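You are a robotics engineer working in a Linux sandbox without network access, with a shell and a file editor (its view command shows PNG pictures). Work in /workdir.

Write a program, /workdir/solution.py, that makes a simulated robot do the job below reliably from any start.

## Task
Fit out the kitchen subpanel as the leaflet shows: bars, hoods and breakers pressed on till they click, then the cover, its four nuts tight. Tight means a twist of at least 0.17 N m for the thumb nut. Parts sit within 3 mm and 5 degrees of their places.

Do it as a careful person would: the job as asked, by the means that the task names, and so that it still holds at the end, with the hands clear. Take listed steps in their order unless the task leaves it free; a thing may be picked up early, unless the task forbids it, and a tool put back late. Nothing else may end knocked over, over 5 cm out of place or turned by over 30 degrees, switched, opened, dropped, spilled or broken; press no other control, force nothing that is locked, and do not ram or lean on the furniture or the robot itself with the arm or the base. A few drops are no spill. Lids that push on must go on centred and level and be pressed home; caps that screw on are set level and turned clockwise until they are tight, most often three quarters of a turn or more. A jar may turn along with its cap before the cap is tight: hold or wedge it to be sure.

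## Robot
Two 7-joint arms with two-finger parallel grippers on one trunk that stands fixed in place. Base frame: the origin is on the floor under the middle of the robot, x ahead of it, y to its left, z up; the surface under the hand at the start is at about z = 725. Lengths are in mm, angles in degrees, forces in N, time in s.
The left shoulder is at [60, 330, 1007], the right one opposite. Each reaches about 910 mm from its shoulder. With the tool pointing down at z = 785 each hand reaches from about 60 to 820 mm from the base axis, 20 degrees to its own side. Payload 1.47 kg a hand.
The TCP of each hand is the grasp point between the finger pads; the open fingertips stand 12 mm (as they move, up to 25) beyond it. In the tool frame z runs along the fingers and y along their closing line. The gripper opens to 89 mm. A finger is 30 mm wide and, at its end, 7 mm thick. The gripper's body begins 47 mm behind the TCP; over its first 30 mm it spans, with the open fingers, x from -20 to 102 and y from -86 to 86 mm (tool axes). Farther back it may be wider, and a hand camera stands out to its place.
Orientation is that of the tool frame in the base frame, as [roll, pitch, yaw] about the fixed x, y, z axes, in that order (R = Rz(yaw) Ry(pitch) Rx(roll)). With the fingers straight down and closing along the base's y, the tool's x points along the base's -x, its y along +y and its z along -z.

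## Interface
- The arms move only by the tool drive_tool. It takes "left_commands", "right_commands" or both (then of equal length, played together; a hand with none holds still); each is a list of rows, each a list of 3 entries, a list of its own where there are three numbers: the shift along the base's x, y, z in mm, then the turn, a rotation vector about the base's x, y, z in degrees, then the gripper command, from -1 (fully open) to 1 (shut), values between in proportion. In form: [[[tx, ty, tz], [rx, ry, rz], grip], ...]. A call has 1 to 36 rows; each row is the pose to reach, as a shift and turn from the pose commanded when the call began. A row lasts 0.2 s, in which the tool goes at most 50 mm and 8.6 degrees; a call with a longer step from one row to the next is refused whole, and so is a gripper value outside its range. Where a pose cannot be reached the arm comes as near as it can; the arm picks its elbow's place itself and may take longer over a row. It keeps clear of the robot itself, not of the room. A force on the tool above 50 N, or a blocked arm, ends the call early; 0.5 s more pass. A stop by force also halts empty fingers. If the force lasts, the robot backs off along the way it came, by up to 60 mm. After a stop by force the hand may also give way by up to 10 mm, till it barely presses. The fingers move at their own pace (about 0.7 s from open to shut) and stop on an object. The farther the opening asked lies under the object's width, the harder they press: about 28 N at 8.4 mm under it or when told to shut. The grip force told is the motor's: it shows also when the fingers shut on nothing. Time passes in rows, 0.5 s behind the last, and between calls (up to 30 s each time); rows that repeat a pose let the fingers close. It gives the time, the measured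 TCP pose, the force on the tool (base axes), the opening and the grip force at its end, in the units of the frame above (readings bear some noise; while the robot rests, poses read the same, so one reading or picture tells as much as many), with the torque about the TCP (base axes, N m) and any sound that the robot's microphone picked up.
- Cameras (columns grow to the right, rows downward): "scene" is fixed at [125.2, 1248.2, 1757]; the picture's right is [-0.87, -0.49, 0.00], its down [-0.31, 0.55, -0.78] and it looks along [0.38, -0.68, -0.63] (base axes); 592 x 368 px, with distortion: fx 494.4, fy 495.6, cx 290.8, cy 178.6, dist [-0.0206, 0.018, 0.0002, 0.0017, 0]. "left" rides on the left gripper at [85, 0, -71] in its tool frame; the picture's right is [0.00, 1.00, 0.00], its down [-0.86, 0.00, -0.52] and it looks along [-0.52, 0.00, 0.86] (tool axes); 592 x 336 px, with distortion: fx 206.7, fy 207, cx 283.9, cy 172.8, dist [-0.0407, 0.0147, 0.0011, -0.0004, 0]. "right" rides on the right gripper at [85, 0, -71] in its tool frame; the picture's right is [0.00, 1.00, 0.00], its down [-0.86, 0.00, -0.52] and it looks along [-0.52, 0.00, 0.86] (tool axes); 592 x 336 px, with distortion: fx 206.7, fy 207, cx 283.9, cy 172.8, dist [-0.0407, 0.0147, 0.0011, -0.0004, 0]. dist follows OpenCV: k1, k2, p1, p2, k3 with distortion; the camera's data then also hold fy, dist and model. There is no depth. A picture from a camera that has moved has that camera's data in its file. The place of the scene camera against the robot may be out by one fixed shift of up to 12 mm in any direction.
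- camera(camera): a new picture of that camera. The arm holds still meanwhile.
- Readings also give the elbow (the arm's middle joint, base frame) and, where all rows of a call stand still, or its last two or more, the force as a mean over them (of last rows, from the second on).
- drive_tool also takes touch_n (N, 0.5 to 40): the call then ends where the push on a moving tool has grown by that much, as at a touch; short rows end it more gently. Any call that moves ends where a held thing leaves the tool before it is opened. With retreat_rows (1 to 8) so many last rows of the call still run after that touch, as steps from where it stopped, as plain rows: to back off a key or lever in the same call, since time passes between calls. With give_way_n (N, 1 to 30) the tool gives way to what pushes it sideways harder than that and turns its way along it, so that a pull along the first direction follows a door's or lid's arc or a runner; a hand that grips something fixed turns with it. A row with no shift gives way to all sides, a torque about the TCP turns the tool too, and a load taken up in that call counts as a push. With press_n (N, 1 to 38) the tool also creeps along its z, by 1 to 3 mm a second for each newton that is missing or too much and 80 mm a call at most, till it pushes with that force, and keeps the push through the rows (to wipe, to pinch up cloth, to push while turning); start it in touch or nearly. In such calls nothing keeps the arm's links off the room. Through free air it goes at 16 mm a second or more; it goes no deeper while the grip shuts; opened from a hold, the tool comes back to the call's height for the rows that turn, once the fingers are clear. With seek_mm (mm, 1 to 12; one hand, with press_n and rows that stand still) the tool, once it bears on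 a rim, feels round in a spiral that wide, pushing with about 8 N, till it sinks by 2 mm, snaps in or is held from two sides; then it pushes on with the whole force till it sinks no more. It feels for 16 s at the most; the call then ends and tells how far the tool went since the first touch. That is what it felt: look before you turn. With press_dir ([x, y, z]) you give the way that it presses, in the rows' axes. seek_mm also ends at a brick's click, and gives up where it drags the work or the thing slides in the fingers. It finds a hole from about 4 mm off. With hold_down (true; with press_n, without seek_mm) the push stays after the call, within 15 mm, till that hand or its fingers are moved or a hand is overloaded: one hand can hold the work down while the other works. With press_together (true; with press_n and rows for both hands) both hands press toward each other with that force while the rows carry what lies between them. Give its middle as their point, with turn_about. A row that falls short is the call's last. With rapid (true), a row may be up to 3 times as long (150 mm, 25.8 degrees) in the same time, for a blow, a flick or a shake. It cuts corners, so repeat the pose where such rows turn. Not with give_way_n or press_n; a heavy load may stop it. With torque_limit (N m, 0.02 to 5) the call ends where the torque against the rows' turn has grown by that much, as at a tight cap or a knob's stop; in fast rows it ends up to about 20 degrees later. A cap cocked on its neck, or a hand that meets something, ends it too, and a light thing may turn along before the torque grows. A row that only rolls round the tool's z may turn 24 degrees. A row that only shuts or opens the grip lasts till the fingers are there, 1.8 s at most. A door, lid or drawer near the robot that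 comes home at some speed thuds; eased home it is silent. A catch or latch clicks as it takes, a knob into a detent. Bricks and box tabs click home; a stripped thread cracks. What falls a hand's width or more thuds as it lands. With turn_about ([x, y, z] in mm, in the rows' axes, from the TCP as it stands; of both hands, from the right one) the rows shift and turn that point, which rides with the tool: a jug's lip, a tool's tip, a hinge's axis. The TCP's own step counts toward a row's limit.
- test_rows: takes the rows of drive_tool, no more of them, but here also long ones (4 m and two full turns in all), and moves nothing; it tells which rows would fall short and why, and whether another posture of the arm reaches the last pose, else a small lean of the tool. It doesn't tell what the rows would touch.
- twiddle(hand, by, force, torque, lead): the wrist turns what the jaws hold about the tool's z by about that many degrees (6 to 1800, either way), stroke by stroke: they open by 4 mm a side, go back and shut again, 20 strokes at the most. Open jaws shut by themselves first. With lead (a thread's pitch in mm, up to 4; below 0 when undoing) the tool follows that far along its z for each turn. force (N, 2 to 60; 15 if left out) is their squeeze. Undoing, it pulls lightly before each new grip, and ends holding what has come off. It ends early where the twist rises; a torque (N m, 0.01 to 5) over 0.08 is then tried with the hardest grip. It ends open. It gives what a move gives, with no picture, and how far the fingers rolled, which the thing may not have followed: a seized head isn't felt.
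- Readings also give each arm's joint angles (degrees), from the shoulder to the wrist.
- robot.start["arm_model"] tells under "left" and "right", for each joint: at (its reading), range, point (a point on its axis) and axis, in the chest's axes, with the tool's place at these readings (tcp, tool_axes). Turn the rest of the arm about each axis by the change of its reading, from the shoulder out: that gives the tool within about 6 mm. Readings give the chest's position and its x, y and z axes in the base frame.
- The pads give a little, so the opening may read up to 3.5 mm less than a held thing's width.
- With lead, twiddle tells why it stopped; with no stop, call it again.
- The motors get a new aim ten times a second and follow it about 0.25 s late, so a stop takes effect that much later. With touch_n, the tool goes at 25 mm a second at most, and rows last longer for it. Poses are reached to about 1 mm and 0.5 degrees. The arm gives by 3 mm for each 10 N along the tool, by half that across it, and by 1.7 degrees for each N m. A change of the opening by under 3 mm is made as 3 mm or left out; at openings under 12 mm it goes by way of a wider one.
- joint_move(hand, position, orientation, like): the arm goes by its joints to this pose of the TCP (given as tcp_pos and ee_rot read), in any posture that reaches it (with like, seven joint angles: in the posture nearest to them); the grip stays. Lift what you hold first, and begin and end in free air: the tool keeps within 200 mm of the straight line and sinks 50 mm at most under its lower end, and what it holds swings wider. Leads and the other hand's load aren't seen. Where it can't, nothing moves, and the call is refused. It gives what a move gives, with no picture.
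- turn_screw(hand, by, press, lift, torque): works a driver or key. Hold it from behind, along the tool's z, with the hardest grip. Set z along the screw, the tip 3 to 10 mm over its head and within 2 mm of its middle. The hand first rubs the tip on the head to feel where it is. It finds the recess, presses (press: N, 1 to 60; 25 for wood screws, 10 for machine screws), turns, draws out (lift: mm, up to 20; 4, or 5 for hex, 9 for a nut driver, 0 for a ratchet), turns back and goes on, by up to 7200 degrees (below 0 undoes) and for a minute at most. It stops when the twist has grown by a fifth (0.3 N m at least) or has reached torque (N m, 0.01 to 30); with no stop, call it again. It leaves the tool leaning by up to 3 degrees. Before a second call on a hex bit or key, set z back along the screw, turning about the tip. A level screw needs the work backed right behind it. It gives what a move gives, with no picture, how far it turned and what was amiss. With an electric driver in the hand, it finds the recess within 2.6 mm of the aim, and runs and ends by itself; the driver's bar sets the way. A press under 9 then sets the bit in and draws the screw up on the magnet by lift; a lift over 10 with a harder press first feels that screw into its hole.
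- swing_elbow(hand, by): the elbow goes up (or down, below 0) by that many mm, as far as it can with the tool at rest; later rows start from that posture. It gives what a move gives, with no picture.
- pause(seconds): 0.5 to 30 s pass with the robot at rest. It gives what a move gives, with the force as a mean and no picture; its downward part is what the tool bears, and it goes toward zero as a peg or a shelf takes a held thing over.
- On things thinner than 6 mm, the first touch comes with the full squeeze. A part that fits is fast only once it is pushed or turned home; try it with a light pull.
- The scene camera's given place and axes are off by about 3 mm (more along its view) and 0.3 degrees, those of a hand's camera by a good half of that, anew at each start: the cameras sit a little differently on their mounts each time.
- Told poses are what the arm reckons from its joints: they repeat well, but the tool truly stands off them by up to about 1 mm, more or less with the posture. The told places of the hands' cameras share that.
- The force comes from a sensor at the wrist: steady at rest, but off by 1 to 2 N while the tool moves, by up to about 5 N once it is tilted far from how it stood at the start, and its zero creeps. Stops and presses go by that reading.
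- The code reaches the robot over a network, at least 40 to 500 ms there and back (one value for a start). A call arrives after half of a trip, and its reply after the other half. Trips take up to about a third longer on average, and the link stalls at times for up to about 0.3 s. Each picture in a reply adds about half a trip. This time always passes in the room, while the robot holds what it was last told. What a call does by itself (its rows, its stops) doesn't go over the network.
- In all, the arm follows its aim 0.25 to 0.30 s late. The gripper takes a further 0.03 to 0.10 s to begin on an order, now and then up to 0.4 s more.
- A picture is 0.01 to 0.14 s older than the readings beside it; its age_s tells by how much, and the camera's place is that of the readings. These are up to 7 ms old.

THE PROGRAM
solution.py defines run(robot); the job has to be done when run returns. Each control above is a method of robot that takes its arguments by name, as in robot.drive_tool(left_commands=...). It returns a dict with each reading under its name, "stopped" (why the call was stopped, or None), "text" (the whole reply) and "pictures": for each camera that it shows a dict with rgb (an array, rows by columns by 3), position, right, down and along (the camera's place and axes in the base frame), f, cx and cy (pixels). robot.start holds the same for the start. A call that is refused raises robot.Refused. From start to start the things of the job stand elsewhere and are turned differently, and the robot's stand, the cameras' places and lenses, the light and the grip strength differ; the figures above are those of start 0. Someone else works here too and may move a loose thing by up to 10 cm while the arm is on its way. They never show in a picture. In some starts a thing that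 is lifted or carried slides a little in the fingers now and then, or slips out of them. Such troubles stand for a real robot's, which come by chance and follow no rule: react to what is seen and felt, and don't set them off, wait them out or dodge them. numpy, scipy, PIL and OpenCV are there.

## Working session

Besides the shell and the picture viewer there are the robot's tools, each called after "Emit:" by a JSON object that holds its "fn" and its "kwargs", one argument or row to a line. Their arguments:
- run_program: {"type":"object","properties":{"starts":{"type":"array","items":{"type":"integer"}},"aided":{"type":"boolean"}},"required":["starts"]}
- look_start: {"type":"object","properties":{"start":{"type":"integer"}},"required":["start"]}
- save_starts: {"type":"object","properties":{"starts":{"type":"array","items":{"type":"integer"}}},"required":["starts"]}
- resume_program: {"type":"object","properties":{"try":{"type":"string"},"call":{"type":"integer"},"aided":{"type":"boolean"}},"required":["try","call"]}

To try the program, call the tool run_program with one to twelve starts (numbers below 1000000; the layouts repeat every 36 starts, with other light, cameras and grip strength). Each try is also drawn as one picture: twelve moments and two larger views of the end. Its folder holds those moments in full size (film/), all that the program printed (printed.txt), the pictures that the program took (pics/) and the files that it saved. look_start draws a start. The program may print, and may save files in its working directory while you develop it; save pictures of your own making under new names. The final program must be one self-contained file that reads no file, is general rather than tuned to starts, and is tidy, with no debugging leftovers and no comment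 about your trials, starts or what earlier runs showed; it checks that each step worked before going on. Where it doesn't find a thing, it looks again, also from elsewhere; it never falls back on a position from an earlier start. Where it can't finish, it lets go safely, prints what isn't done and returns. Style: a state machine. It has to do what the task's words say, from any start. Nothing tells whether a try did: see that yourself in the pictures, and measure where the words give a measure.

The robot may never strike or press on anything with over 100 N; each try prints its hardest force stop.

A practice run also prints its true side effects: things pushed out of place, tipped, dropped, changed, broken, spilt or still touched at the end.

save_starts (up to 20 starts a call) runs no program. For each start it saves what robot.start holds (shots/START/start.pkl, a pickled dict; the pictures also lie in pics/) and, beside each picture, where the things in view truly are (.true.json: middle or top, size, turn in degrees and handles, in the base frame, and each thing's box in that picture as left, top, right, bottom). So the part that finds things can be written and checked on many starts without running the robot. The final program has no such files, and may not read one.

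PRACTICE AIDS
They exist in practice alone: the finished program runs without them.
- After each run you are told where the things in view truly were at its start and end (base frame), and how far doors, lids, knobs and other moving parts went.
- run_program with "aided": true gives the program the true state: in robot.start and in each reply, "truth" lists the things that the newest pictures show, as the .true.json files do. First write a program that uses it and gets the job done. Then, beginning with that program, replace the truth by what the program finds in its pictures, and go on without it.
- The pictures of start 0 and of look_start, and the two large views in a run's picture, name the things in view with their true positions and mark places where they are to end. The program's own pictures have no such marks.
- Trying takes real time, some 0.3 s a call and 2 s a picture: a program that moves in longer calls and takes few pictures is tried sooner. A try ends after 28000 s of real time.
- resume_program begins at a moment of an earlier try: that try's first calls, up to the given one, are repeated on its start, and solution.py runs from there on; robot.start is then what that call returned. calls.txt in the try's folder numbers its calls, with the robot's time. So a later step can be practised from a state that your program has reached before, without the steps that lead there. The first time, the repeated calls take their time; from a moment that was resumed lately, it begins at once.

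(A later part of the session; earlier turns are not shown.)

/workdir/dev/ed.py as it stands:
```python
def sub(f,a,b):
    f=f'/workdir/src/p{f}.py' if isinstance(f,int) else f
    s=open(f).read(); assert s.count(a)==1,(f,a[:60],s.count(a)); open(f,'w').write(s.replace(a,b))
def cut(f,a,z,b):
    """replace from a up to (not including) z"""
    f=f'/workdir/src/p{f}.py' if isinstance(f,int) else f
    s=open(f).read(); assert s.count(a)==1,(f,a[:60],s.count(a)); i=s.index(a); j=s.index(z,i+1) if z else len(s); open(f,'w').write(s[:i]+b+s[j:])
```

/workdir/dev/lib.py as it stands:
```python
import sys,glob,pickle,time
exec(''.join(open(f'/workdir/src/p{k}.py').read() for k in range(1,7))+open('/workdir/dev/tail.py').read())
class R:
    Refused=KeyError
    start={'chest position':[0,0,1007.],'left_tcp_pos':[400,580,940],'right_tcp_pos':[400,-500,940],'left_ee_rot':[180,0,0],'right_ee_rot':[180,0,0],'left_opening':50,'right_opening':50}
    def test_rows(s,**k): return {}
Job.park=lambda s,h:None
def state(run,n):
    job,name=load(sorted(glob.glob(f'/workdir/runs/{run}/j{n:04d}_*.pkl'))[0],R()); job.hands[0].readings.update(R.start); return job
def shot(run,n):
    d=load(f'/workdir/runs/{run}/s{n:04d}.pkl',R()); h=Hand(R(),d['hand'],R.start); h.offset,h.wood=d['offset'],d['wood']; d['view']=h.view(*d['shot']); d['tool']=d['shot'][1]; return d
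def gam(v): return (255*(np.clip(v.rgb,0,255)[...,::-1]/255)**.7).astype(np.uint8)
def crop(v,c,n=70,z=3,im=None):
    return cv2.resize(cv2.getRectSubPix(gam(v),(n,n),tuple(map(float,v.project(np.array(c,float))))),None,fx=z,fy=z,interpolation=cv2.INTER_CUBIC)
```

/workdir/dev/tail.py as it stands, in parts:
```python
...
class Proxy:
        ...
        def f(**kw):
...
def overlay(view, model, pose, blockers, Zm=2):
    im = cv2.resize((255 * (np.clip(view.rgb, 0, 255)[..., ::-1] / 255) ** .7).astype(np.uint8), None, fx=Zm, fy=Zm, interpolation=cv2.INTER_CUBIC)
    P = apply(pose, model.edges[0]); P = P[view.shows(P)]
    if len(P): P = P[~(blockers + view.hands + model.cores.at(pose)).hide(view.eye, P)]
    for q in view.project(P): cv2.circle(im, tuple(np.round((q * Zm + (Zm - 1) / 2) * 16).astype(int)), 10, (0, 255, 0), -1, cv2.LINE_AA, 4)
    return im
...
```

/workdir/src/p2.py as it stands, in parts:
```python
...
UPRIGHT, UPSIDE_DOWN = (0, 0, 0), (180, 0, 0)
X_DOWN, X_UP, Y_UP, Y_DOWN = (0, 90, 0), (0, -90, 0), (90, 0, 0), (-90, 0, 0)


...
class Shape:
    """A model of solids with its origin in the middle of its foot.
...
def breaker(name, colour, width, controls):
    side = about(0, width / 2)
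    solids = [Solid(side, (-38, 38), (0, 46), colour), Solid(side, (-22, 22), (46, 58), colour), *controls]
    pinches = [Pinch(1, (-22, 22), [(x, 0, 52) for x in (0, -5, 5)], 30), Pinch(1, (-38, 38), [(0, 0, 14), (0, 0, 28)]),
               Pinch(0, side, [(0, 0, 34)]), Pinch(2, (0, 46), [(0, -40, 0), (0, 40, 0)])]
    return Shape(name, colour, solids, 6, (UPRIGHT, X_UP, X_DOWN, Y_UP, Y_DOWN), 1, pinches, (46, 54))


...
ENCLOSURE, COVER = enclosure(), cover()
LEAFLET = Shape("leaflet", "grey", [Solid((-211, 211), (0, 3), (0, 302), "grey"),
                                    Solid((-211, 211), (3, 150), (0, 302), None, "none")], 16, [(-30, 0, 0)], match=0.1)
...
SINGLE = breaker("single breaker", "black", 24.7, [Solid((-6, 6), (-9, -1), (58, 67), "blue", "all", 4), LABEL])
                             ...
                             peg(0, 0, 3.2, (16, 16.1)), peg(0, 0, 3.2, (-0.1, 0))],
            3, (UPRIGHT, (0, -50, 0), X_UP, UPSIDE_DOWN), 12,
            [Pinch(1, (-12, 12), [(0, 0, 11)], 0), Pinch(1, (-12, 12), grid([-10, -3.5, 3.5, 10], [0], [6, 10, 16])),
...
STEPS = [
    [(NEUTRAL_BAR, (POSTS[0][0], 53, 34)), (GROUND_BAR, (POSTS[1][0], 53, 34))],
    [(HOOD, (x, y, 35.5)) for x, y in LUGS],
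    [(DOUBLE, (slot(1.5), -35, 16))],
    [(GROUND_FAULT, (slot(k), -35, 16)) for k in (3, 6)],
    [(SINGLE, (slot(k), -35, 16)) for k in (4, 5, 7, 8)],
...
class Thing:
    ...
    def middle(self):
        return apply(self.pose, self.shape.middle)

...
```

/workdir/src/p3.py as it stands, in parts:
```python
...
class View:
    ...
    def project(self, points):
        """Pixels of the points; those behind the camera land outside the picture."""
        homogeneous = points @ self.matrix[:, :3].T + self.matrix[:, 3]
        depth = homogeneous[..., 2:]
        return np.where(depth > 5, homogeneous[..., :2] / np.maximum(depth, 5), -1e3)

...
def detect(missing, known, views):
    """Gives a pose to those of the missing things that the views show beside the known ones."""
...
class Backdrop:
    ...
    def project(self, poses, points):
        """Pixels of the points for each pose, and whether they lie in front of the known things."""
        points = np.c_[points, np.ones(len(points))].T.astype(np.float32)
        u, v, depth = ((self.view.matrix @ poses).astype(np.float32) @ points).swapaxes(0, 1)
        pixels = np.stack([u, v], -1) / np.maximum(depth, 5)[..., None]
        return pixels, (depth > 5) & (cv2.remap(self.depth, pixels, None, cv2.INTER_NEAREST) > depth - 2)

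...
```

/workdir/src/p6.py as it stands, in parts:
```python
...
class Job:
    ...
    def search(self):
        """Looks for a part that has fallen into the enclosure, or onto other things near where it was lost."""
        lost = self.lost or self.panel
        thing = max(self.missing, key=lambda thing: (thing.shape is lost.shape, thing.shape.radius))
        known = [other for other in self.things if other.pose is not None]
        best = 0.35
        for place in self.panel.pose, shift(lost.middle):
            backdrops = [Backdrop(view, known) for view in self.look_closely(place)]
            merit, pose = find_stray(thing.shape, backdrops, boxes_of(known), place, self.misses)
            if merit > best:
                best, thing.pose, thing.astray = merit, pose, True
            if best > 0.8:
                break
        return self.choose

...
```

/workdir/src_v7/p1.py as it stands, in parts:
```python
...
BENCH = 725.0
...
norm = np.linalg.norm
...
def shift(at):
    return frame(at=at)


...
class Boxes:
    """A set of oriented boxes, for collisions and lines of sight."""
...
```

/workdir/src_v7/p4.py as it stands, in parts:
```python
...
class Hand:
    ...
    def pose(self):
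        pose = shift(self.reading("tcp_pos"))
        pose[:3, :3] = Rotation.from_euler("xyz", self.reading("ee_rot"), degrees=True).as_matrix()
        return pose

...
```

```bash
cd /workdir; cat src/p5.py; grep -nE "^== [0-9]+ (survey|search|fish|put_down)" runs/032_start48/log.txt | head -20
```

```text
# ---------------------------------------------------------------- planning

EASY_REACH = 697
DROP = 11.5


@dataclass
class Plan:
    """A hand takes a thing by a grasp and brings it to a goal, perhaps by way of the other hand."""
    cost: float
    thing: Thing
    hand: Hand
    pose: np.ndarray
    grasp: Grasp
    goal: np.ndarray
    seat: tuple = None
    site: np.ndarray = None
    second: Grasp = None

    def tool_poses(self):
        """The poses that each hand has to reach."""
        if self.site is None:
            return {self.hand: [self.pose @ self.grasp.pose, self.goal @ self.grasp.pose]}
        taking = self.site @ self.second.pose
        return {self.hand: [self.pose @ self.grasp.pose, self.site @ self.grasp.pose],
                self.hand.other: [backed(taking, 130), taking, self.goal @ self.second.pose]}


def grasps_of(thing):
    """The ways to hold a thing. A stray part is pinched from above as it lies, if need be with less play."""
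    shape, grasps = thing.shape, []
    if not thing.astray or shape is COVER:
        return shape.grasps
    leans = frame(grid(steps(30, 15), steps(45, 15), [0]))
    tools = inverse(thing.pose) @ (upright_tool(thing.middle, np.arange(0, 360, 15))[:, None] @ leans).reshape(-1, 4, 4)
    x, y, z = np.moveaxis((shape.skin[0] - shape.middle) @ tools[:, :3, :3], -1, 0)
    _, across, along = np.moveaxis(shape.skin[1] @ tools[:, :3, :3], -1, 0)
    faces = [ramp(side * across, 0.5, 1) * ramp(np.abs(along), 0.6, 0.1) for side in (-1, 1)]
    for offset, depth in itertools.product(steps(shape.radius + 5, 7), (6, 10, 15, 22)):
        strip = np.abs(x - offset) < 14
        tip = np.where(strip, z, 1e3).min(1) + depth
        pinched = strip & (z < tip[:, None])
        low, high = np.where(pinched, y, 1e3).min(1), np.where(pinched, y, -1e3).max(1)
        area = shape.step ** 2 * np.minimum(*[(pinched * face * (np.abs(y - end[:, None]) < 5)).sum(1)
                                              for face, end in zip(faces, (low, high))])
        for k in np.flatnonzero((area > 25) & (high - low < FULLY_OPEN - 8)):
            width, middle = 2 * np.ceil((high - low)[k] / 2), (low + high)[k] / 2
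            pose = tools[k] @ shift((offset, middle, tip[k] - fingertip(width)))
            cost = 300 / area[k] + np.hypot(offset, middle) / 15 + 30 / depth
            grasps += [Grasp(pose, width, cost), Grasp(pose, width - PLAY / 2, cost + 5)]
    return grasps


class Planner:
    """Finds the easiest way to get a part to its seat, or else nearer to that.

    graze: by how much the hand may brush other things; lane: where nothing is to be put down.
    """

    SITES = frame(grid([-15, 0, 15], [-20, 0], [-30, 0, 30])[:, None], grid([520], [-220, -110, 0, 110], [870])).reshape(-1, 4, 4)

    def __init__(self, job, graze=0.0):
        self.job, self.hands, self.panel, self.graze = job, job.hands, job.panel, graze
        self.lane = Boxes()

    def obstacles(self, thing, kind="boxes"):
        return boxes_of((other for other in self.job.things if other is not thing), kind)

    def crowding(self, tools, widths, obstacles):
        """A cost for the nearness of the open hand to the obstacles; infinite where it would hit them or the bench."""
        cost = np.full(len(tools), np.inf)
        for width in np.unique(widths):
            body = gripper(width, width + PLAY)
            index = np.flatnonzero((widths == width) & (body.lowest(tools) > BENCH + 2))
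            gap = body.gap(tools[index], obstacles, 15, -self.graze) + self.graze
            cost[index] = np.where(gap > 1, 16 / (np.abs(gap) + 2) - 0.9, np.inf)
        return cost

    def ratings(self, places, grasps, obstacles, lift=0.0):
        """Cost of holding a thing, as an array over the hands, its places and the grasps."""
        tools = places[:, None] @ np.array([grasp.pose for grasp in grasps])
        widths = np.broadcast_to([grasp.width for grasp in grasps], tools.shape[:2])
        cost = np.array([hand.strain(tools) for hand in self.hands]) + [grasp.cost for grasp in grasps]
        open_ones = np.isfinite(cost).any(0)
        near = self.crowding(tools[open_ones], widths[open_ones], obstacles)
        if lift:
            near = np.minimum(near, 8 + self.crowding(raised(tools[open_ones], lift), widths[open_ones], obstacles))
        cost[:, open_ones] += near
        for hand, tool in self.job.failures:
            alike = (norm(tools[..., :3, 3] - tool[:3, 3], axis=-1) < 15) & ((tools * tool)[..., :3, :3].sum((-1, -2)) > 2.9)
            cost[self.hands.index(hand)] += 4 * alike
        return cost

    def picks(self, thing):
        """The best pick of a thing by each hand and grasp: its cost, and the thing's pose among its like turns."""
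        places = thing.pose @ thing.shape.turns[:1 if thing.astray else None]
        grasps = grasps_of(thing)
        cost = self.ratings(places, grasps, self.obstacles(thing))
        cameras = (places[:, None] @ np.array([grasp.pose for grasp in grasps]) @ CAMERA)[..., :3]
        cost += 2 * ENCLOSURE.bounds.at(self.panel.pose).hide(thing.middle, cameras.reshape(-1, 3)).reshape(cost.shape[1:])
        return cost.min(1), places[cost.argmin(1)]

    def fittings(self, shape, seat):
        """The same for holding a part in its seat."""
        places = self.panel.pose @ shift(seat) @ shape.turns
        fits = np.array([grasp.fits for grasp in shape.grasps])
        grasps = [grasp for grasp in shape.grasps if grasp.fits]
        cost = np.full((2, len(places), len(fits)), np.inf)
        cost[..., fits] = self.ratings(places, grasps, boxes_of([self.panel, self.job.leaflet]), DROP * bool(shape.push))
        cost[..., fits] += [tilt_of(grasp.pose) / 10 for grasp in grasps]
        return cost.min(1), places[cost.argmin(1)]

    def first_in_reach(self, plans):
        for plan in sorted(plans, key=lambda plan: plan.cost)[:10]:
            short = [(hand, tools) for hand, tools in plan.tool_poses().items() if not hand.can_reach(*tools)]
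            if not short:
                return plan
        return None

    def next_move(self, steps_left):
        """A plan that gets a stray back onto the bench, the enclosure into reach, or a part toward its seat."""
        strays = [thing for thing in self.job.loose if thing.astray]
        later = [seat for step in steps_left for _, seat in step]
        seats = later if steps_left[0][0][0] is COVER else [seat for _, seat in steps_left[0]]
        self.lane, plan = self.swept(self.pull(later, later)[0]), None
        if strays:
            return self.set_aside(strays, self.takers(strays[0].shape))
        if self.shortfall(seats, np.zeros((1, 3)))[0] > 8:
            move, in_the_way = self.pull(seats, later)
            self.lane += self.swept(move)
            if move.any():
                plan = self.set_aside(in_the_way, self.hands) or self.wall_grip(move)
        for shape, seat in steps_left[0]:
            plan = plan or self.fit(shape, seat)
        return plan

    def fit(self, shape, seat):
        """A plan that fits one of the parts of this shape, or that prepares for it."""
        fit_cost, goals = self.fittings(shape, seat)
        things = [thing for thing in self.job.loose if thing.shape is shape and thing.pose is not None]
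        picks, plans = {thing: self.picks(thing) for thing in things}, []
        for thing, (cost, poses) in picks.items():
            total = cost + fit_cost
            for h, k in cheapest(total, 5):
                plans.append(Plan(total[h, k], thing, self.hands[h], poses[h, k], shape.grasps[k], goals[h, k], seat))
        if not (shape.small or shape.large) and min([plan.cost for plan in plans], default=np.inf) > fit_cost.min() + 8:
            for thing in sorted(things, key=lambda thing: picks[thing][0].min())[:2]:
                plans += self.hand_overs(thing, *picks[thing], fit_cost, goals, seat)
        takers = self.takers(shape, seat)
        return self.first_in_reach(plans) or self.set_aside(things, takers, True) or self.make_room(things, takers)

    def takers(self, shape, seat=None):
        """The hands that are best placed to fit a part into a seat, or else into the next one for its shape."""
        seat = seat or next(seat for step in self.job.steps for wanted, seat in step if wanted is shape)
        costs = self.fittings(shape, seat)[0].min(1)
        return [hand for hand, cost in zip(self.hands, costs) if cost <= costs.min() + 4]

    def hand_overs(self, thing, pick_cost, poses, fit_cost, goals, seat):
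        grasps, plans = thing.shape.grasps, []
        for h, giver in enumerate(self.hands):
            firsts = np.array([k for k, in cheapest(pick_cost[h], 80)], int)
            for j, in cheapest(fit_cost[1 - h], 24):
                second = grasps[j]
                for k, gap in list(zip(*self.compatible(grasps, firsts, second)))[:12]:
                    sites = self.sites(thing.shape, giver, grasps[k], second)
                    cost = giver.strain(sites @ grasps[k].pose) + giver.other.strain(sites @ second.pose)
                    cost += 2 * (self.panel.shape.bounds.at(self.panel.pose).hide(1e4 * Z, sites[:, :3, 3] * (X + Y) + BENCH * Z))
                    total = pick_cost[h, k] + fit_cost[1 - h, j] + cost.min() / 2 + 20 / gap
                    if np.isfinite(total):
                        plans.append(Plan(total, thing, giver, poses[h, k], grasps[k], goals[1 - h, j], seat,
                                          sites[cost.argmin()], second))
        return plans

    @staticmethod
    def compatible(grasps, firsts, second):
        """Those of the first grasps that leave room for the second hand to come and the first to go, with their gaps."""
        taker = gripper(second.width, second.width + PLAY).at(second.pose)
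        poses, gaps = np.array([grasp.pose for grasp in grasps]), np.full(len(grasps), np.inf)
        widths = np.array([grasp.width for grasp in grasps])
        for coming, going in ((0, 0), (30, 0), (0, 30)):
            for width in np.unique(widths[firsts]):
                index = firsts[widths[firsts] == width]
                tools = shift(coming * second.pose[:3, 2]) @ backed(poses[index], going)
                gaps[index] = np.minimum(gaps[index], gripper(width, width + PLAY).gap(tools, taker, 12))
            firsts = firsts[gaps[firsts] > 4]
        return firsts, gaps[firsts]

    def sites(self, shape, giver, first, second):
        """Poses of a part between the hands, with the two tools in a V."""
        own, other = first.pose[:3, 2], second.pose[:3, 2]
        up, left = -unit(own + other + 1e-3), unit(other - own + 1e-3) * giver.side
        return self.SITES @ inverse(from_axes(unit(np.cross(left, up)), up, shape.middle))

    def free_places(self, thing):
        """Poses on the bench with room for the thing, and a cost for each, as arrays over spots, turns and rests.

        A spot costs more for each time that something was put down there since the last part went in.
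        """
        (low, high), bounds, others = self.job.area, thing.shape.bounds, self.obstacles(thing, "bounds")
        girth = np.sort(bounds.halves[0])[int(thing.shape.large)] + 12
        spots = grid(*[np.arange(low[k] + girth, high[k] - girth, 20) for k in (0, 1)], [0])
        room = Boxes(shift(BENCH * Z), (0, 0, 60)).gap(shift(spots), others + self.lane, girth + 1)
        spots = spots[(room > girth) & (count_near(spots, self.job.blocked, thing.shape.radius + 60) == 0)]
        places = shift(spots)[:, None, None] @ spin(np.arange(0, 360, 30))[:, None] @ thing.rests
        gaps = bounds.gap(places, others, 70).reshape(places.shape[:3])
        corners = (places @ np.c_[bounds.corners()[0], np.ones(8)].T)[..., :2, :].swapaxes(-1, -2)
        free = ((corners > low) & (corners < high)).all((-1, -2)) & (gaps > 12)
        free[free] = bounds.gap(places[free], self.lane, 40) > thing.shape.berth + 4
        cost = norm(spots - thing.middle * (X + Y), axis=1) / 300 + 4 * count_near(spots, self.job.stops, 50)
        return places, np.where(free, 70 / np.maximum(gaps, 1) - 1 + cost[:, None, None], np.inf)

    def set_aside(self, things, takers, improve=False, held_by=None):
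        """A plan that puts one of the things down elsewhere, as well placed as can be for a hand that fits it."""
        plans = []
        for thing in things:
            shape, obstacles = thing.shape, self.obstacles(thing)
            places, cost = self.free_places(thing)
            prospects = self.prospect(shape, places, takers)
            cost += np.where(improve & (prospects > self.prospect(shape, thing.pose, takers) - 0.5), np.inf, prospects)
            grasps = [held_by.grasp] if held_by else grasps_of(thing)
            if not grasps:
                continue
            ends = thing.rests @ np.array([grasp.pose for grasp in grasps])[:, None]
            lowest = np.array([gripper(grasp.width, grasp.width + PLAY).lowest(end) for grasp, end in zip(grasps, ends)])
            falls = np.maximum(BENCH + 2.5 - lowest, 0)
            fall_cost = np.where((falls < 16) & (tilt_of(ends) < 62), falls, np.inf)
            if held_by:
                picks = [(0, held_by, thing.pose, 0)]
            else:
                outlook = (cost.min((0, 1), initial=np.inf) + fall_cost + (tilt_of(ends) / 30) ** 2).min(1)
                pick_cost, poses = self.picks(thing)
                picks = [(pick_cost[h, k], self.hands[h], poses[h, k], k) for h, k in cheapest(pick_cost + outlook, 40)]
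            for first, hand, pose, k in picks:
                grasp, usable = grasps[k], np.isfinite(fall_cost[k])
                goals = raised(places[:, :, usable], falls[k, usable]).reshape(-1, 4, 4)
                total = (cost + fall_cost[k])[:, :, usable].ravel() + hand.strain(goals @ grasp.pose) + first
                best = np.array(cheapest(total, 12), int).ravel()
                total = total[best] + self.crowding(goals[best] @ grasp.pose, np.full(len(best), grasp.width), obstacles)
                plans += [Plan(total[j], thing, hand, pose, grasp, goals[best[j]]) for j, in cheapest(total, 5 if held_by else 1)]
        return self.first_in_reach(plans)

    def prospect(self, shape, poses, takers):
        """A rough cost of fitting a part that lies in these poses: lying down, it goes by the other hand."""
        middles, upright = poses[..., :2, :3] @ shape.middle + poses[..., :2, 3], poses[..., 2, 2]
        passed = (upright < 0.9) & (not shape.small)
        distance = np.min([np.where(passed, norm(middles - hand.other.shoulder[:2], axis=-1),
                                    norm(middles - hand.shoulder[:2], axis=-1)) for hand in takers], 0)
        height = poses[..., 2, :3] @ shape.middle + poses[..., 2, 3] - BENCH
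        return np.maximum(distance - 600, 0) / 12 + (1 - upright) * (20 if shape.small else 3) + height / 15

    def drag(self, things):
        """A plan that drags one of the larger things under the shut fingertips, toward where it can be taken."""
        legs = np.array([0, 5, 10, 15, 20, 35, 55, 80, 105])
        ends = np.tile(grid(np.union1d(-legs, legs), np.union1d(-legs, legs), [0]), (2, 1))
        corners = ends * np.repeat([X, Y], len(ends) // 2, 0)
        paths = np.r_[np.linspace(0 * ends, corners, 6), np.linspace(corners, ends, 6)] @ self.panel.pose[:3, :3].T
        lengths, leans, plans = np.abs(ends).sum(1), frame(grid(steps(15, 15), steps(15, 15), [0])), []
        for thing in filter(lambda thing: 30 < thing.shape.radius < 100, things):
            obstacles, middles = self.obstacles(thing), (thing.middle + paths[-1])[:, :2]
            gaps = thing.shape.boxes.gap(shift(paths + 3 * Z) @ thing.pose, obstacles, 1).reshape(paths.shape[:2])
            free = (gaps > gaps[0] - 1.5).all(0) & corners.any(1) & ((middles > self.job.area[0]) & (middles < self.job.area[1])).all(1)
            ways = np.array(cheapest(np.where(free, lengths, np.inf), 160), int).ravel()
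            takings = grasps_of(thing)
            takings = takings[::2 * (len(takings) // 8000) + 1]
            outlook = [self.ratings(shift([end]) @ thing.pose, takings, obstacles).min() for end in paths[-1, ways]]
            outlook += lengths[ways] / 30 + 4 * (corners != ends).any(1)[ways]
            places, outlook = shift(paths[5, ways[np.argsort(outlook)[:12]]]) @ thing.pose, np.sort(outlook)[:12]
            top = np.append(thing.middle[:2], boxes_of([thing]).corners()[..., 2].max())
            grasps = [Grasp(inverse(thing.pose) @ backed(tool @ shift(off * X), fingertip(0)), 0.0, abs(off) / 4)
                      for turn in range(0, 360, 15) for tool in upright_tool(top, turn) @ leans for off in (0, -9, 9)]
            cost = self.ratings(np.concatenate([[thing.pose], (thing.pose + places) / 2, places]), grasps, obstacles)
            cost = cost[:, :1] + np.maximum(*np.split(cost[:, 1:], 2, 1)) + outlook[:, None]
            plans += [Plan(cost[h, j, k], thing, self.hands[h], thing.pose, grasps[k], places[j]) for h, j, k in cheapest(cost, 5)]
        return self.first_in_reach(plans)

    def make_room(self, things, takers):
        """A plan that gets things out of a place where they can't be taken as needed, or that clears it."""
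        neighbours = [other for other in self.job.loose if other not in things and other.pose is not None
                      and not other.shape.large and other.shape.boxes.gap(other.pose, boxes_of(things), 60)[0] < 50]
        self.lane += boxes_of(things).grown(50)
        return self.set_aside(things, takers) or self.set_aside(neighbours, self.hands)

    def shortfall(self, seats, moves):
        """How far the worst of the seats is out of easy reach after each move of the enclosure."""
        points = apply(self.panel.pose, seats)[:, :2] + moves[:, None, :2]
        return np.min([norm(points - hand.shoulder[:2], axis=2) for hand in self.hands], 0).max(1) - EASY_REACH

    def swept(self, move):
        return sum((ENCLOSURE.bounds.at(shift(move * part) @ self.panel.pose) for part in (0.15, 0.4, 0.7, 1)), Boxes())

    def hindrances(self, moves):
        """For each move of the enclosure: a cost, and which of the other things it would hit or box in."""
        poses = shift(moves * np.linspace(0, 1, 6)[:, None, None]) @ self.panel.pose
        corners = ENCLOSURE.bounds.at(self.panel.pose).corners()[0, :, :2] + moves[:, None, :2]
        inside = ((corners > self.job.area[0] - 10) & (corners < self.job.area[1] + 10)).all((1, 2))
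        cost, blocks = np.where(inside | ~moves.any(1), norm(moves, axis=1), np.inf), {}
        for thing in self.job.things:
            if thing is not self.panel and thing.pose is not None:
                gaps = ENCLOSURE.bounds.gap(poses, boxes_of([thing])).reshape(6, -1)
                blocks[thing] = gaps.min(0) < np.minimum(gaps[0] - 1, thing.shape.berth)
                cost += blocks[thing] * (300 if thing.shape.large else 50)
        return cost, blocks

    def pull(self, seats, later):
        """The best move of the enclosure that brings the seats into reach, and the things in its way."""
        moves = grid(np.arange(-170, 1, 10), steps(80, 10), [0])
        cost, blocks = self.hindrances(moves)
        rest = self.shortfall(later, moves)
        best = (cost + 20 * np.maximum(self.shortfall(seats, moves), 0) + np.where(rest > 0, 30 + rest, 0)).argmin()
        return moves[best], [thing for thing, block in blocks.items() if block[best] and not thing.shape.large]

    def shove(self, things):
        """A plan that moves the enclosure off one of the things, which lies too close to it."""
        moves = grid(steps(40, 10), steps(40, 10), [0])
        cost, _ = self.hindrances(moves)
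        for thing in things:
            gaps = ENCLOSURE.bounds.gap(shift(moves) @ self.panel.pose, boxes_of([thing]), 30)
            total = np.where((gaps > 24) & (gaps > gaps[~moves.any(1)] + 8), cost, np.inf)
            if total.min() < 300:
                return self.wall_grip(moves[total.argmin()])
        return None

    def wall_grip(self, move):
        """A plan that holds the enclosure by a long wall for that move."""
        grasps = [Grasp(upright_tool((x, y, 47 + fingertip(3)), turn), 3.0, abs(x) / 30)
                  for x in steps(80, 20) for y in (-103.6, 103.6) for turn in (0, 180)]
        places = np.array([self.panel.pose, shift(move) @ self.panel.pose])
        cost = self.ratings(places, grasps, self.obstacles(self.panel)).sum(1)
        return self.first_in_reach([Plan(cost[h, k], self.panel, self.hands[h], places[0], grasps[k], places[1])
                                    for h, k in cheapest(cost, 6)])


def cheapest(costs, count):
    """Indices of the lowest finite costs."""
    order = np.argsort(costs, axis=None)[:count]
    return list(zip(*np.unravel_index(order[np.isfinite(costs.ravel()[order])], costs.shape)))


def count_near(spots, points, reach):
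    """For each spot, how many of the points lie within a reach of it, seen from above."""
    return (norm(spots[:, None, :2] - np.reshape(points, (-1, 3))[:, :2], axis=2) < reach).sum(1)


1:== 447 search real 0 cpu 1
167:== 618 fish real 428 cpu 125
177:== 625 survey real 439 cpu 125
203:== 666 search real 502 cpu 143
222:== 692 fish real 683 cpu 275
228:== 697 put_down real 694 cpu 276
234:== 701 survey real 705 cpu 276
260:== 742 search real 771 cpu 296
321:== 801 survey real 1010 cpu 420
347:== 842 search real 1077 cpu 442
367:== 867 survey real 1259 cpu 573
393:== 908 search real 1320 cpu 593
413:== 933 survey real 1499 cpu 720
439:== 974 search real 1561 cpu 739
459:== 999 survey real 1741 cpu 870
485:== 1040 search real 1804 cpu 890
505:== 1065 survey real 1982 cpu 1024
531:== 1106 search real 2048 cpu 1045
551:== 1131 survey real 2213 cpu 1172
577:== 1172 search real 2274 cpu 1189
```

```bash
cd /workdir; cp -r src src_v8; export OMP_NUM_THREADS=1 OPENBLAS_NUM_THREADS=1
PYTHONPATH=dev python3 - <<'E'
from ed import *
sub(2,"X_DOWN, X_UP, Y_UP, Y_DOWN = (0, 90, 0), (0, -90, 0), (90, 0, 0), (-90, 0, 0)","X_DOWN, X_UP, Y_UP, Y_DOWN = (0, 90, 0), (0, -90, 0), (90, 0, 0), (-90, 0, 0)\nON_TOGGLE, ON_RIM = (-159, 0, 0), (0, -50, 0)")
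sub(2,"(UPRIGHT, X_UP, X_DOWN, Y_UP, Y_DOWN), 1","(UPRIGHT, X_UP, X_DOWN, Y_UP, Y_DOWN, ON_TOGGLE), 1")
sub(2,"(UPRIGHT, (0, -50, 0), X_UP, UPSIDE_DOWN)","(UPRIGHT, ON_RIM, X_UP, UPSIDE_DOWN)")
sub(6,"for place in self.panel.pose, shift(lost.middle):","for place in self.panel.pose, shift([*lost.middle[:2], BENCH]):")
E
cat > dev/z9.py <<'E'
exec(open('/workdir/dev/lib.py').read())
run='032_start48'
job=state(run,701)
fs=[int(f[-8:-4]) for f in sorted(glob.glob(f'/workdir/runs/{run}/s0*.pkl'))]
ks=[k for k in fs if 701<k<742]
D=[shot(run,k) for k in ks]; print(len(D))
T={(t['name'],tuple(t['centre'])):t for x in D for t in x['truth'] or []}
for t in T.values():
    if 'breaker' in t['name']: print(t['name'],t['centre'],t.get('tilt'))
s=job.panel.shape; job.panel.shape=Shape('enclosure','black',ENCLOSURE.solids+s.solids[len(ENCLOSURE.solids):],12)
byname={s.name:s for st in STEPS for s,_ in st}
for t in job.loose: t.shape=byname[t.shape.name]; t.pose=None
V=[d['view'] for d in D][:10]
job.leaflet.shape=LEAFLET
t0=time.time()
detect(job.loose,[job.panel,job.leaflet],V)
for t in job.loose: print(t.shape.name, None if t.pose is None else (t.middle.round(), t.pose[2,:3].round(2)))
print(time.time()-t0)
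t=[t for t in job.loose if t.shape is SINGLE and t.pose is not None]
if t:
    t=t[0]; ims=[]
    for v in sorted(V,key=lambda v:norm(v.eye-t.middle))[:4]:
        im=overlay(v,t.shape,t.pose,Boxes()); ims.append(cv2.getRectSubPix(im,(280,280),tuple(map(float,v.project(t.middle)*2))))
    cv2.imwrite('/workdir/v/a.jpg',np.hstack(ims))
E
python3 dev/z9.py
```

```text
16
double breaker [627.0, 170.0, 775.0] 0
ground fault breaker [627.0, 132.0, 775.0] 0
single breaker [628.0, 82.0, 775.0] 0
single breaker [594.0, -198.0, 758.0] 143
ground fault breaker [628.0, 56.0, 775.0] 0
single breaker [627.0, 107.0, 775.0] 0
single breaker [563.0, -381.0, 737.0] 90
single breaker (array([ 563., -381.,  737.]), array([1., 0., 0.]))
single breaker (array([ 596., -197.,  756.]), array([-0. ,  0.4, -0.9]))
cover (array([599., 494., 739.]), array([0., 0., 1.]))
nut (array([ 499., -110.,  733.]), array([0., 0., 1.]))
nut (array([446., 178., 733.]), array([0., 0., 1.]))
nut (array([429., -33., 733.]), array([0., 0., 1.]))
nut (array([ 438., -150.,  733.]), array([0., 0., 1.]))
6.834133863449097
```

```bash
cd /workdir; export OMP_NUM_THREADS=1 OPENBLAS_NUM_THREADS=1
PYTHONPATH=dev python3 - <<'E'
from ed import *
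sub(2,"ON_TOGGLE, ON_RIM = (-159, 0, 0), (0, -50, 0)","ON_TOGGLE, ON_RIM = [(-159, 0, 0), (144, 0, 0)], (0, -50, 0)")
sub(2,"Y_DOWN, ON_TOGGLE), 1","Y_DOWN, *ON_TOGGLE), 1")
E
python3 dev/z9.py; (python3 dev/det36.py $(seq 0 17) > /tmp/d1.txt &  python3 dev/det36.py $(seq 18 35) > /tmp/d2.txt; wait); cat /tmp/d1.txt /tmp/d2.txt
```

```text
16
double breaker [627.0, 170.0, 775.0] 0
ground fault breaker [627.0, 132.0, 775.0] 0
single breaker [628.0, 82.0, 775.0] 0
single breaker [594.0, -198.0, 758.0] 143
ground fault breaker [628.0, 56.0, 775.0] 0
single breaker [627.0, 107.0, 775.0] 0
single breaker [563.0, -381.0, 737.0] 90
single breaker (array([ 563., -381.,  737.]), array([1., 0., 0.]))
single breaker (array([ 595., -199.,  758.]), array([ 0. ,  0.6, -0.8]))
cover (array([599., 494., 739.]), array([0., 0., 1.]))
nut (array([ 499., -110.,  733.]), array([0., 0., 1.]))
nut (array([446., 178., 733.]), array([0., 0., 1.]))
nut (array([429., -33., 733.]), array([0., 0., 1.]))
nut (array([ 438., -150.,  733.]), array([0., 0., 1.]))
5.662793874740601
0 17s worst 1.5 
1 16s worst 1.4 
2 17s worst 3.4 
3 18s worst 1.2 
4 19s worst 2.0 
5 18s worst 1.5 
6 16s worst 4.0 
7 18s worst 2.0 
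8 17s worst 1.4 
9 17s worst 3.0 
10 15s worst 3.7 
11 16s worst 2.3 
12 15s worst 1.6 
13 15s worst 2.6 
14 15s worst 2.4 
15 18s worst 1.4 
16 19s worst 3.0 
17 16s worst 1.6 
18 17s worst 2.1 
19 16s worst 1.7 
20 16s worst 1.5 
21 14s worst 2.5 
22 17s worst 1.5 
23 15s worst 1.6 
24 19s worst 1.7 
25 16s worst 2.6 
26 18s worst 2.5 
27 15s worst 2.3 
28 17s worst 0.0 
29 16s worst 0.0 
30 15s worst 0.0 
31 16s worst 0.0 
32 17s worst 0.0 
33 16s worst 0.0 
34 17s worst 0.0 
35 17s worst 0.0 
```

View /workdir/v/a.jpg

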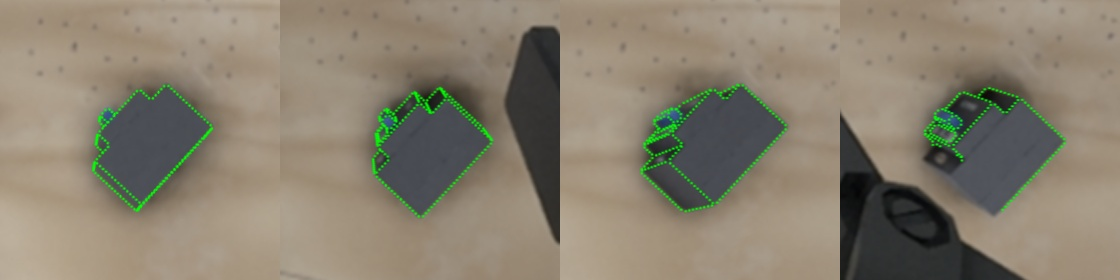

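```bash
cd /workdir; cat dev/build.py; cat dev/tail.py; cat dev/y7.py; sed -n 695,705p runs/032_start48/calls.txt | cut -c1-150
```

```text
import sys
src=''.join(open(f'/workdir/src/p{k}.py').read() for k in range(1,7))
a=dict(x.split('=',1) for x in sys.argv[1:])
if 'final' not in a:
    src+=open('/workdir/dev/tail.py').read()+f"RESUME = {a.get('resume')!r}\nSTOP = lambda job: {a.get('stop','()')}\n"
if 'script' in a: src+=open(a['script']).read()
open(a.get('out','/workdir/solution.py'),'w').write(src)


# ================= development only
import pickle, sys, os, time, traceback
np.set_printoptions(precision=1, suppress=True, linewidth=200)
LOG = None
def log(*a):
    print(*a, file=LOG or sys.stdout, flush=True)
class Proxy:
    def __init__(s, robot, n=0): s._r, s.n, s.start, s.Refused, s.last = robot, n, robot.start, robot.Refused, robot.start
    def __getattr__(s, name):
        def f(**kw):
            s.n += 1
            try: r = getattr(s._r, name)(**kw)
            except s.Refused as e: log(s.n, 'REFUSED', name, e); raise
            if name == 'test_rows':
                if 'every row' not in r['text']: log(s.n, 'test', r['text'][:260].replace('\n', ' | '))
                return r
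            s.last = r
            if name == 'camera': return r
            h = kw.get('hand') or ('left' if 'left_commands' in kw else 'right'); rows = kw.get(h + '_commands', [])
            opt = {k: v for k, v in kw.items() if not k.endswith('commands') and k not in ('hand', 'press_dir', 'like', 'position', 'orientation')}
            extra = [l for l in r['text'].split('\n') if not l.startswith(('left', 'right', 'chest', 't:'))]
            log(f"{s.n} t{r['t']:.0f} {h[0]} {name[:5]}{len(rows)}", opt or '', np.array(r[h + '_tcp_pos']), 'F', np.array(r[h + '_contact_force']), 'T', r[h + '_ft_torque'], 'o', r[h + '_opening'], 'q', [int(q) for q in r[h + '_joint angles']], ' | '.join(extra))
            return r
        return f
def _named(): return {k: v for k, v in globals().items() if isinstance(v, (type, Shape)) and (isinstance(v, Shape) or v.__module__ == Job.__module__)}
def dump(obj, path):
    ids = {id(v): k for k, v in _named().items()}
    class P(pickle.Pickler):
        def persistent_id(s, o): return 'ROBOT' if isinstance(o, Proxy) else 'REF' if isinstance(o, type) and o.__name__ == 'Refused' else ids.get(id(o))
    with open(path, 'wb') as f: P(f).dump(obj)
def load(path, robot=None):
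    class U(pickle.Unpickler):
        def persistent_load(s, k): return robot if k == 'ROBOT' else getattr(robot, 'Refused', KeyError) if k == 'REF' else globals()[k]
    return U(open(path, 'rb')).load()
_align = align; STATE = {'n': 0, 'quiet': False, 'job': None}
TRUE = {'enclosure': 'subpanel enclosure', 'cover': 'panel cover', 'hood': 'lug hood', 'nut': 'thumb nut'}
def overlay(view, model, pose, blockers, Zm=2):
    im = cv2.resize((255 * (np.clip(view.rgb, 0, 255)[..., ::-1] / 255) ** .7).astype(np.uint8), None, fx=Zm, fy=Zm, interpolation=cv2.INTER_CUBIC)
    P = apply(pose, model.edges[0]); P = P[view.shows(P)]
    if len(P): P = P[~(blockers + view.hands + model.cores.at(pose)).hide(view.eye, P)]
    for q in view.project(P): cv2.circle(im, tuple(np.round((q * Zm + (Zm - 1) / 2) * 16).astype(int)), 10, (0, 255, 0), -1, cv2.LINE_AA, 4)
    return im
def align(model, pose, views, blockers, spread, axes=np.eye(3), tries=None):
    new, met = _align(model, pose, views, blockers, spread, axes, tries)
    job = STATE['job']
    if job and tries is not None and isinstance(model, Shape) and len(views) == 1:
        robot = job.hands[0].robot; STATE['n'] += 1; c = apply(new, model.middle)
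        th = [t for t in robot.last.get('truth') or [] if t['name'] == TRUE.get(model.name, model.name)]
        e = min([c - t['centre'] for t in th], key=norm) if th else ''
        name = f"a{robot.n:04d}_{model.name.split()[0]}"
        log('   align', name, f'met {met:.2f}', 'moved', (c - apply(pose, model.middle)) @ axes, turn_of(new @ inverse(pose)) @ axes, 'err', e if len(e) == 0 or model.name == 'enclosure' else e @ axes, f'yaw {heading(new[:3, 0]):.2f}', (lambda t: (t['yaw'], t['tilt']))(min(th, key=lambda t: norm(c - t['centre']))) if th else '')
        cv2.imwrite(name + '.jpg', overlay(views[0], model, new, blockers))
    return new, met
_find_stray = find_stray
def find_stray(shape, backdrops, obstacles, place, misses=()):
    merit, pose = _find_stray(shape, backdrops, obstacles, place, misses); job = STATE['job']
    if job and pose is not None:
        c = apply(pose, shape.middle); robot = job.hands[0].robot
        th = [t for t in robot.last.get('truth') or [] if t['name'] == TRUE.get(shape.name, shape.name)]
        log('   stray', shape.name, f'merit {merit:.2f}', c, 'err', min([c - t['centre'] for t in th], key=norm) if th else '')
        v = min((b.view for b in backdrops), key=lambda v: norm(v.project(c) - (296, 130)))
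        cv2.imwrite(f'f{robot.n:04d}_{shape.name.split()[0]}.jpg', overlay(v, shape, pose, Boxes()))
    return merit, pose
_shoot = Hand.shoot
def shoot(self):
    r = _shoot(self)
    if STATE['job']: dump(dict(shot=r, hand=self.name, offset=self.offset, wood=self.wood, truth=self.robot.last.get('truth'), things=[(t.shape.name, t.pose) for t in STATE['job'].things], steps=STATE['job'].steps), f's{self.robot.n:04d}.pkl')
    return r
Hand.shoot = shoot
def describe(p):
    d = lambda T: f"{T[:3, 3]} tilt {tilt_of(T):.0f}"
    s = f"PLAN {p.thing.shape.name} {p.hand.name} cost {p.cost:.1f} w{p.grasp.width:.0f} at {d(p.pose @ p.grasp.pose)} up {p.pose[2, :3]} -> "
    if p.site is not None: s += f"HO {p.site[:3, 3]} g2 {p.second.pose[:3, 3]} "
    return s + f"{p.seat} {d(p.goal @ (p.second or p.grasp).pose)} up {p.goal[2, :3]}"
def run(robot):
    global LOG
    LOG = open('log.txt', 'w'); robot = Proxy(robot)
    if RESUME and robot.start.get('t', 0) > 1:
        robot.n = int(RESUME.split('j')[-1][:4]); job, name = load(RESUME, robot); state = getattr(job, name)
        job.hands[0].readings.update({k: v for k, v in robot.start.items()})
    else:
        job = Job(robot); state = job.survey
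    STATE['job'] = job; t0 = time.time()
    import io, contextlib
    if 'experiment' in globals(): state = experiment(job, state)
    while state:
        if state.__name__ in STOP(job): break
        for k in ('pictures', 'truth', 'arm_model'): job.hands[0].readings.pop(k, None)
        job.panel.shape.__dict__.pop('skin', None) if job.panel.shape is not ENCLOSURE and False else None
        dump((job, state.__name__), f'j{robot.n:04d}_{state.__name__}.pkl')
        log(f'== {robot.n} {state.__name__} real {time.time() - t0:.0f} cpu {time.process_time():.0f}')
        out = io.StringIO()
        try:
            with contextlib.redirect_stdout(out): nxt = job.step(state)
        except Exception:
            log(traceback.format_exc()); print(traceback.format_exc()[-700:]); break
        if out.getvalue(): log('!!', out.getvalue().strip()); print(robot.n, out.getvalue().strip()[:150])
        if state == job.choose and nxt in (job.pick, job.fish): log(describe(job.plan))
        if state == job.search: log('strays', [(t.shape.name, (inverse(job.panel.pose) @ t.pose @ shift(t.shape.middle))[:3, 3], t.middle, t.pose[2, :3]) for t in job.loose if t.astray], 'missing', len(job.missing))
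        if state == job.survey: log([(t.shape.name[:8], None if t.pose is None else t.middle.round().tolist()) for t in job.things], [h.offset for h in job.hands])
        state = nxt
    print('left:', sum(map(len, job.steps)), 't', robot.last.get('t'), 'real', round(time.time() - t0))

def experiment(job, state):
    rng = np.random.default_rng(int(abs(job.hands[0].readings['left_tcp_pos'][0]) * 10) + SEED)
    todo = {int(rng.integers(6, 12)), 5, int(rng.integers(1, 5))}; fake = [rng.uniform() < 0.35]; print('drops at', todo, fake)
    _insert = Job.insert
    def insert(job):
        hand = job.holder; part = hand.load; key = sum(map(len, job.steps))
        if key == 7 and fake[0]: fake[0] = False; hand.other.clicks -= 1; job.awaited = 0; print('fake pop')
        if key not in todo: return _insert(job)
        todo.remove(key)
        off = (rng.uniform(-130, 130), rng.uniform(-90, 40), 0) if part.shape is COVER else (rng.uniform(-140, 140), rng.uniform(-85, 85), 0)
        at = apply(job.panel.pose, off)
        tool = job.panel.pose @ job.plan.goal @ hand.grasp.pose
        tool = shift(at - apply(job.panel.pose, job.plan.seat)) @ tool @ spin(rng.uniform(-25, 25))
        for _ in range(40):
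            if np.isinf(hand.strain(tool)): tool = shift(unit(hand.shoulder - at) * (X + Y) * 10) @ tool
        job.hover(hand, tool); hand.set_fingers(hand.grasp.width + 20)
        raise Setback(f'DROP {part.shape.name} {np.array(off).round()}')
    Job.insert = insert
    return state
SEED = 0
695 1280.3 s drive_tool
696 1281.7 s drive_tool
697 1285.3 s drive_tool
698 1289.5 s drive_tool
699 1295.4 s drive_tool
700 1296.4 s drive_tool
701 1297.8 s drive_tool
702 1299.9 s joint_move
703 1301.0 s joint_move
704 1302.8 s drive_tool
705 1302.9 s camera
```

```bash
cd /workdir; python3 dev/build.py resume=/workdir/runs/032_start48/j0701_survey.pkl 'stop=("pick",) if job.steps[0][0][0] is COVER else ()'
```

```text
(no output)
```

Emit:
{"fn": "resume_program", "kwargs": {
  "try": "032_start48",
  "call": 701,
  "aided": true
}}

```text
start 48: the program ran to its end; ended at 1518 s after 130 calls; force stops 0; side effects: none; picture: runs/033_start48/film.png
truly, at the start (base frame, mm): subpanel enclosure middle [663.0, 119.0, 764.0], turned -89.0 degrees; panel cover middle [599.0, 494.0, 739.0], turned -61.0 degrees; neutral bar middle [520.0, 20.0, 734.0], turned -90.0 degrees; ground bar middle [519.0, 240.0, 736.0], turned -98.0 degrees; lug hood middle [596.0, -77.0, 734.0], turned 24.0 degrees; lug hood middle [430.0, -201.0, 734.0], turned 81.0 degrees; double breaker middle [781.0, -224.0, 750.0], turned 95.0 degrees; ground fault breaker middle [507.0, -287.0, 737.0], turned 53.0 degrees; single breaker middle [579.0, -172.0, 737.0], turned 148.0 degrees; single breaker middle [743.0, -379.0, 737.0], turned -86.0 degrees; ground fault breaker middle [680.0, -112.0, 737.0], turned -13.0 degrees; single breaker middle [622.0, -288.0,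 737.0], turned -87.0 degrees; single breaker middle [563.0, -381.0, 737.0], turned 81.0 degrees; thumb nut middle [445.0, 178.0, 733.0], turned -138.0 degrees; thumb nut middle [428.0, -33.0, 733.0], turned 96.0 degrees; thumb nut middle [437.0, -150.0, 733.0], turned -26.0 degrees
truly, at the end (base frame, mm): subpanel enclosure middle [662.0, 118.0, 764.0], turned -89.0 degrees; panel cover middle [599.0, 494.0, 739.0], turned -61.0 degrees; neutral bar middle [715.0, 174.0, 770.0], turned 91.0 degrees; ground bar middle [716.0, 54.0, 770.0], turned 91.0 degrees; lug hood middle [602.0, 234.0, 771.0], turned 91.0 degrees; lug hood middle [650.0, 234.0, 771.0], turned -179.0 degrees; double breaker middle [627.0, 170.0, 775.0], turned -89.0 degrees; ground fault breaker middle [627.0, 132.0, 775.0], turned -89.0 degrees; single breaker middle [628.0, 82.0, 775.0], turned -89.0 degrees; single breaker middle [629.0, 5.0, 775.0], turned -89.0 degrees; ground fault breaker middle [628.0, 56.0, 775.0], turned -89.0 degrees; single breaker middle [627.0, 107.0, 775.0], turned -89.0 degrees; single breaker middle [628.0, 31.0, 775.0], turned -89.0 degrees; thumb nut middle [445.0, 178.0, 733.0], turned -138.0 degrees; thumb nut middle [428.0, -33.0, 733.0], turned 96.0 degrees; thumb nut middle [437.0, -150.0, 733.0], turned -26.0 degrees
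left: 5 t 1518.0 real 250
```

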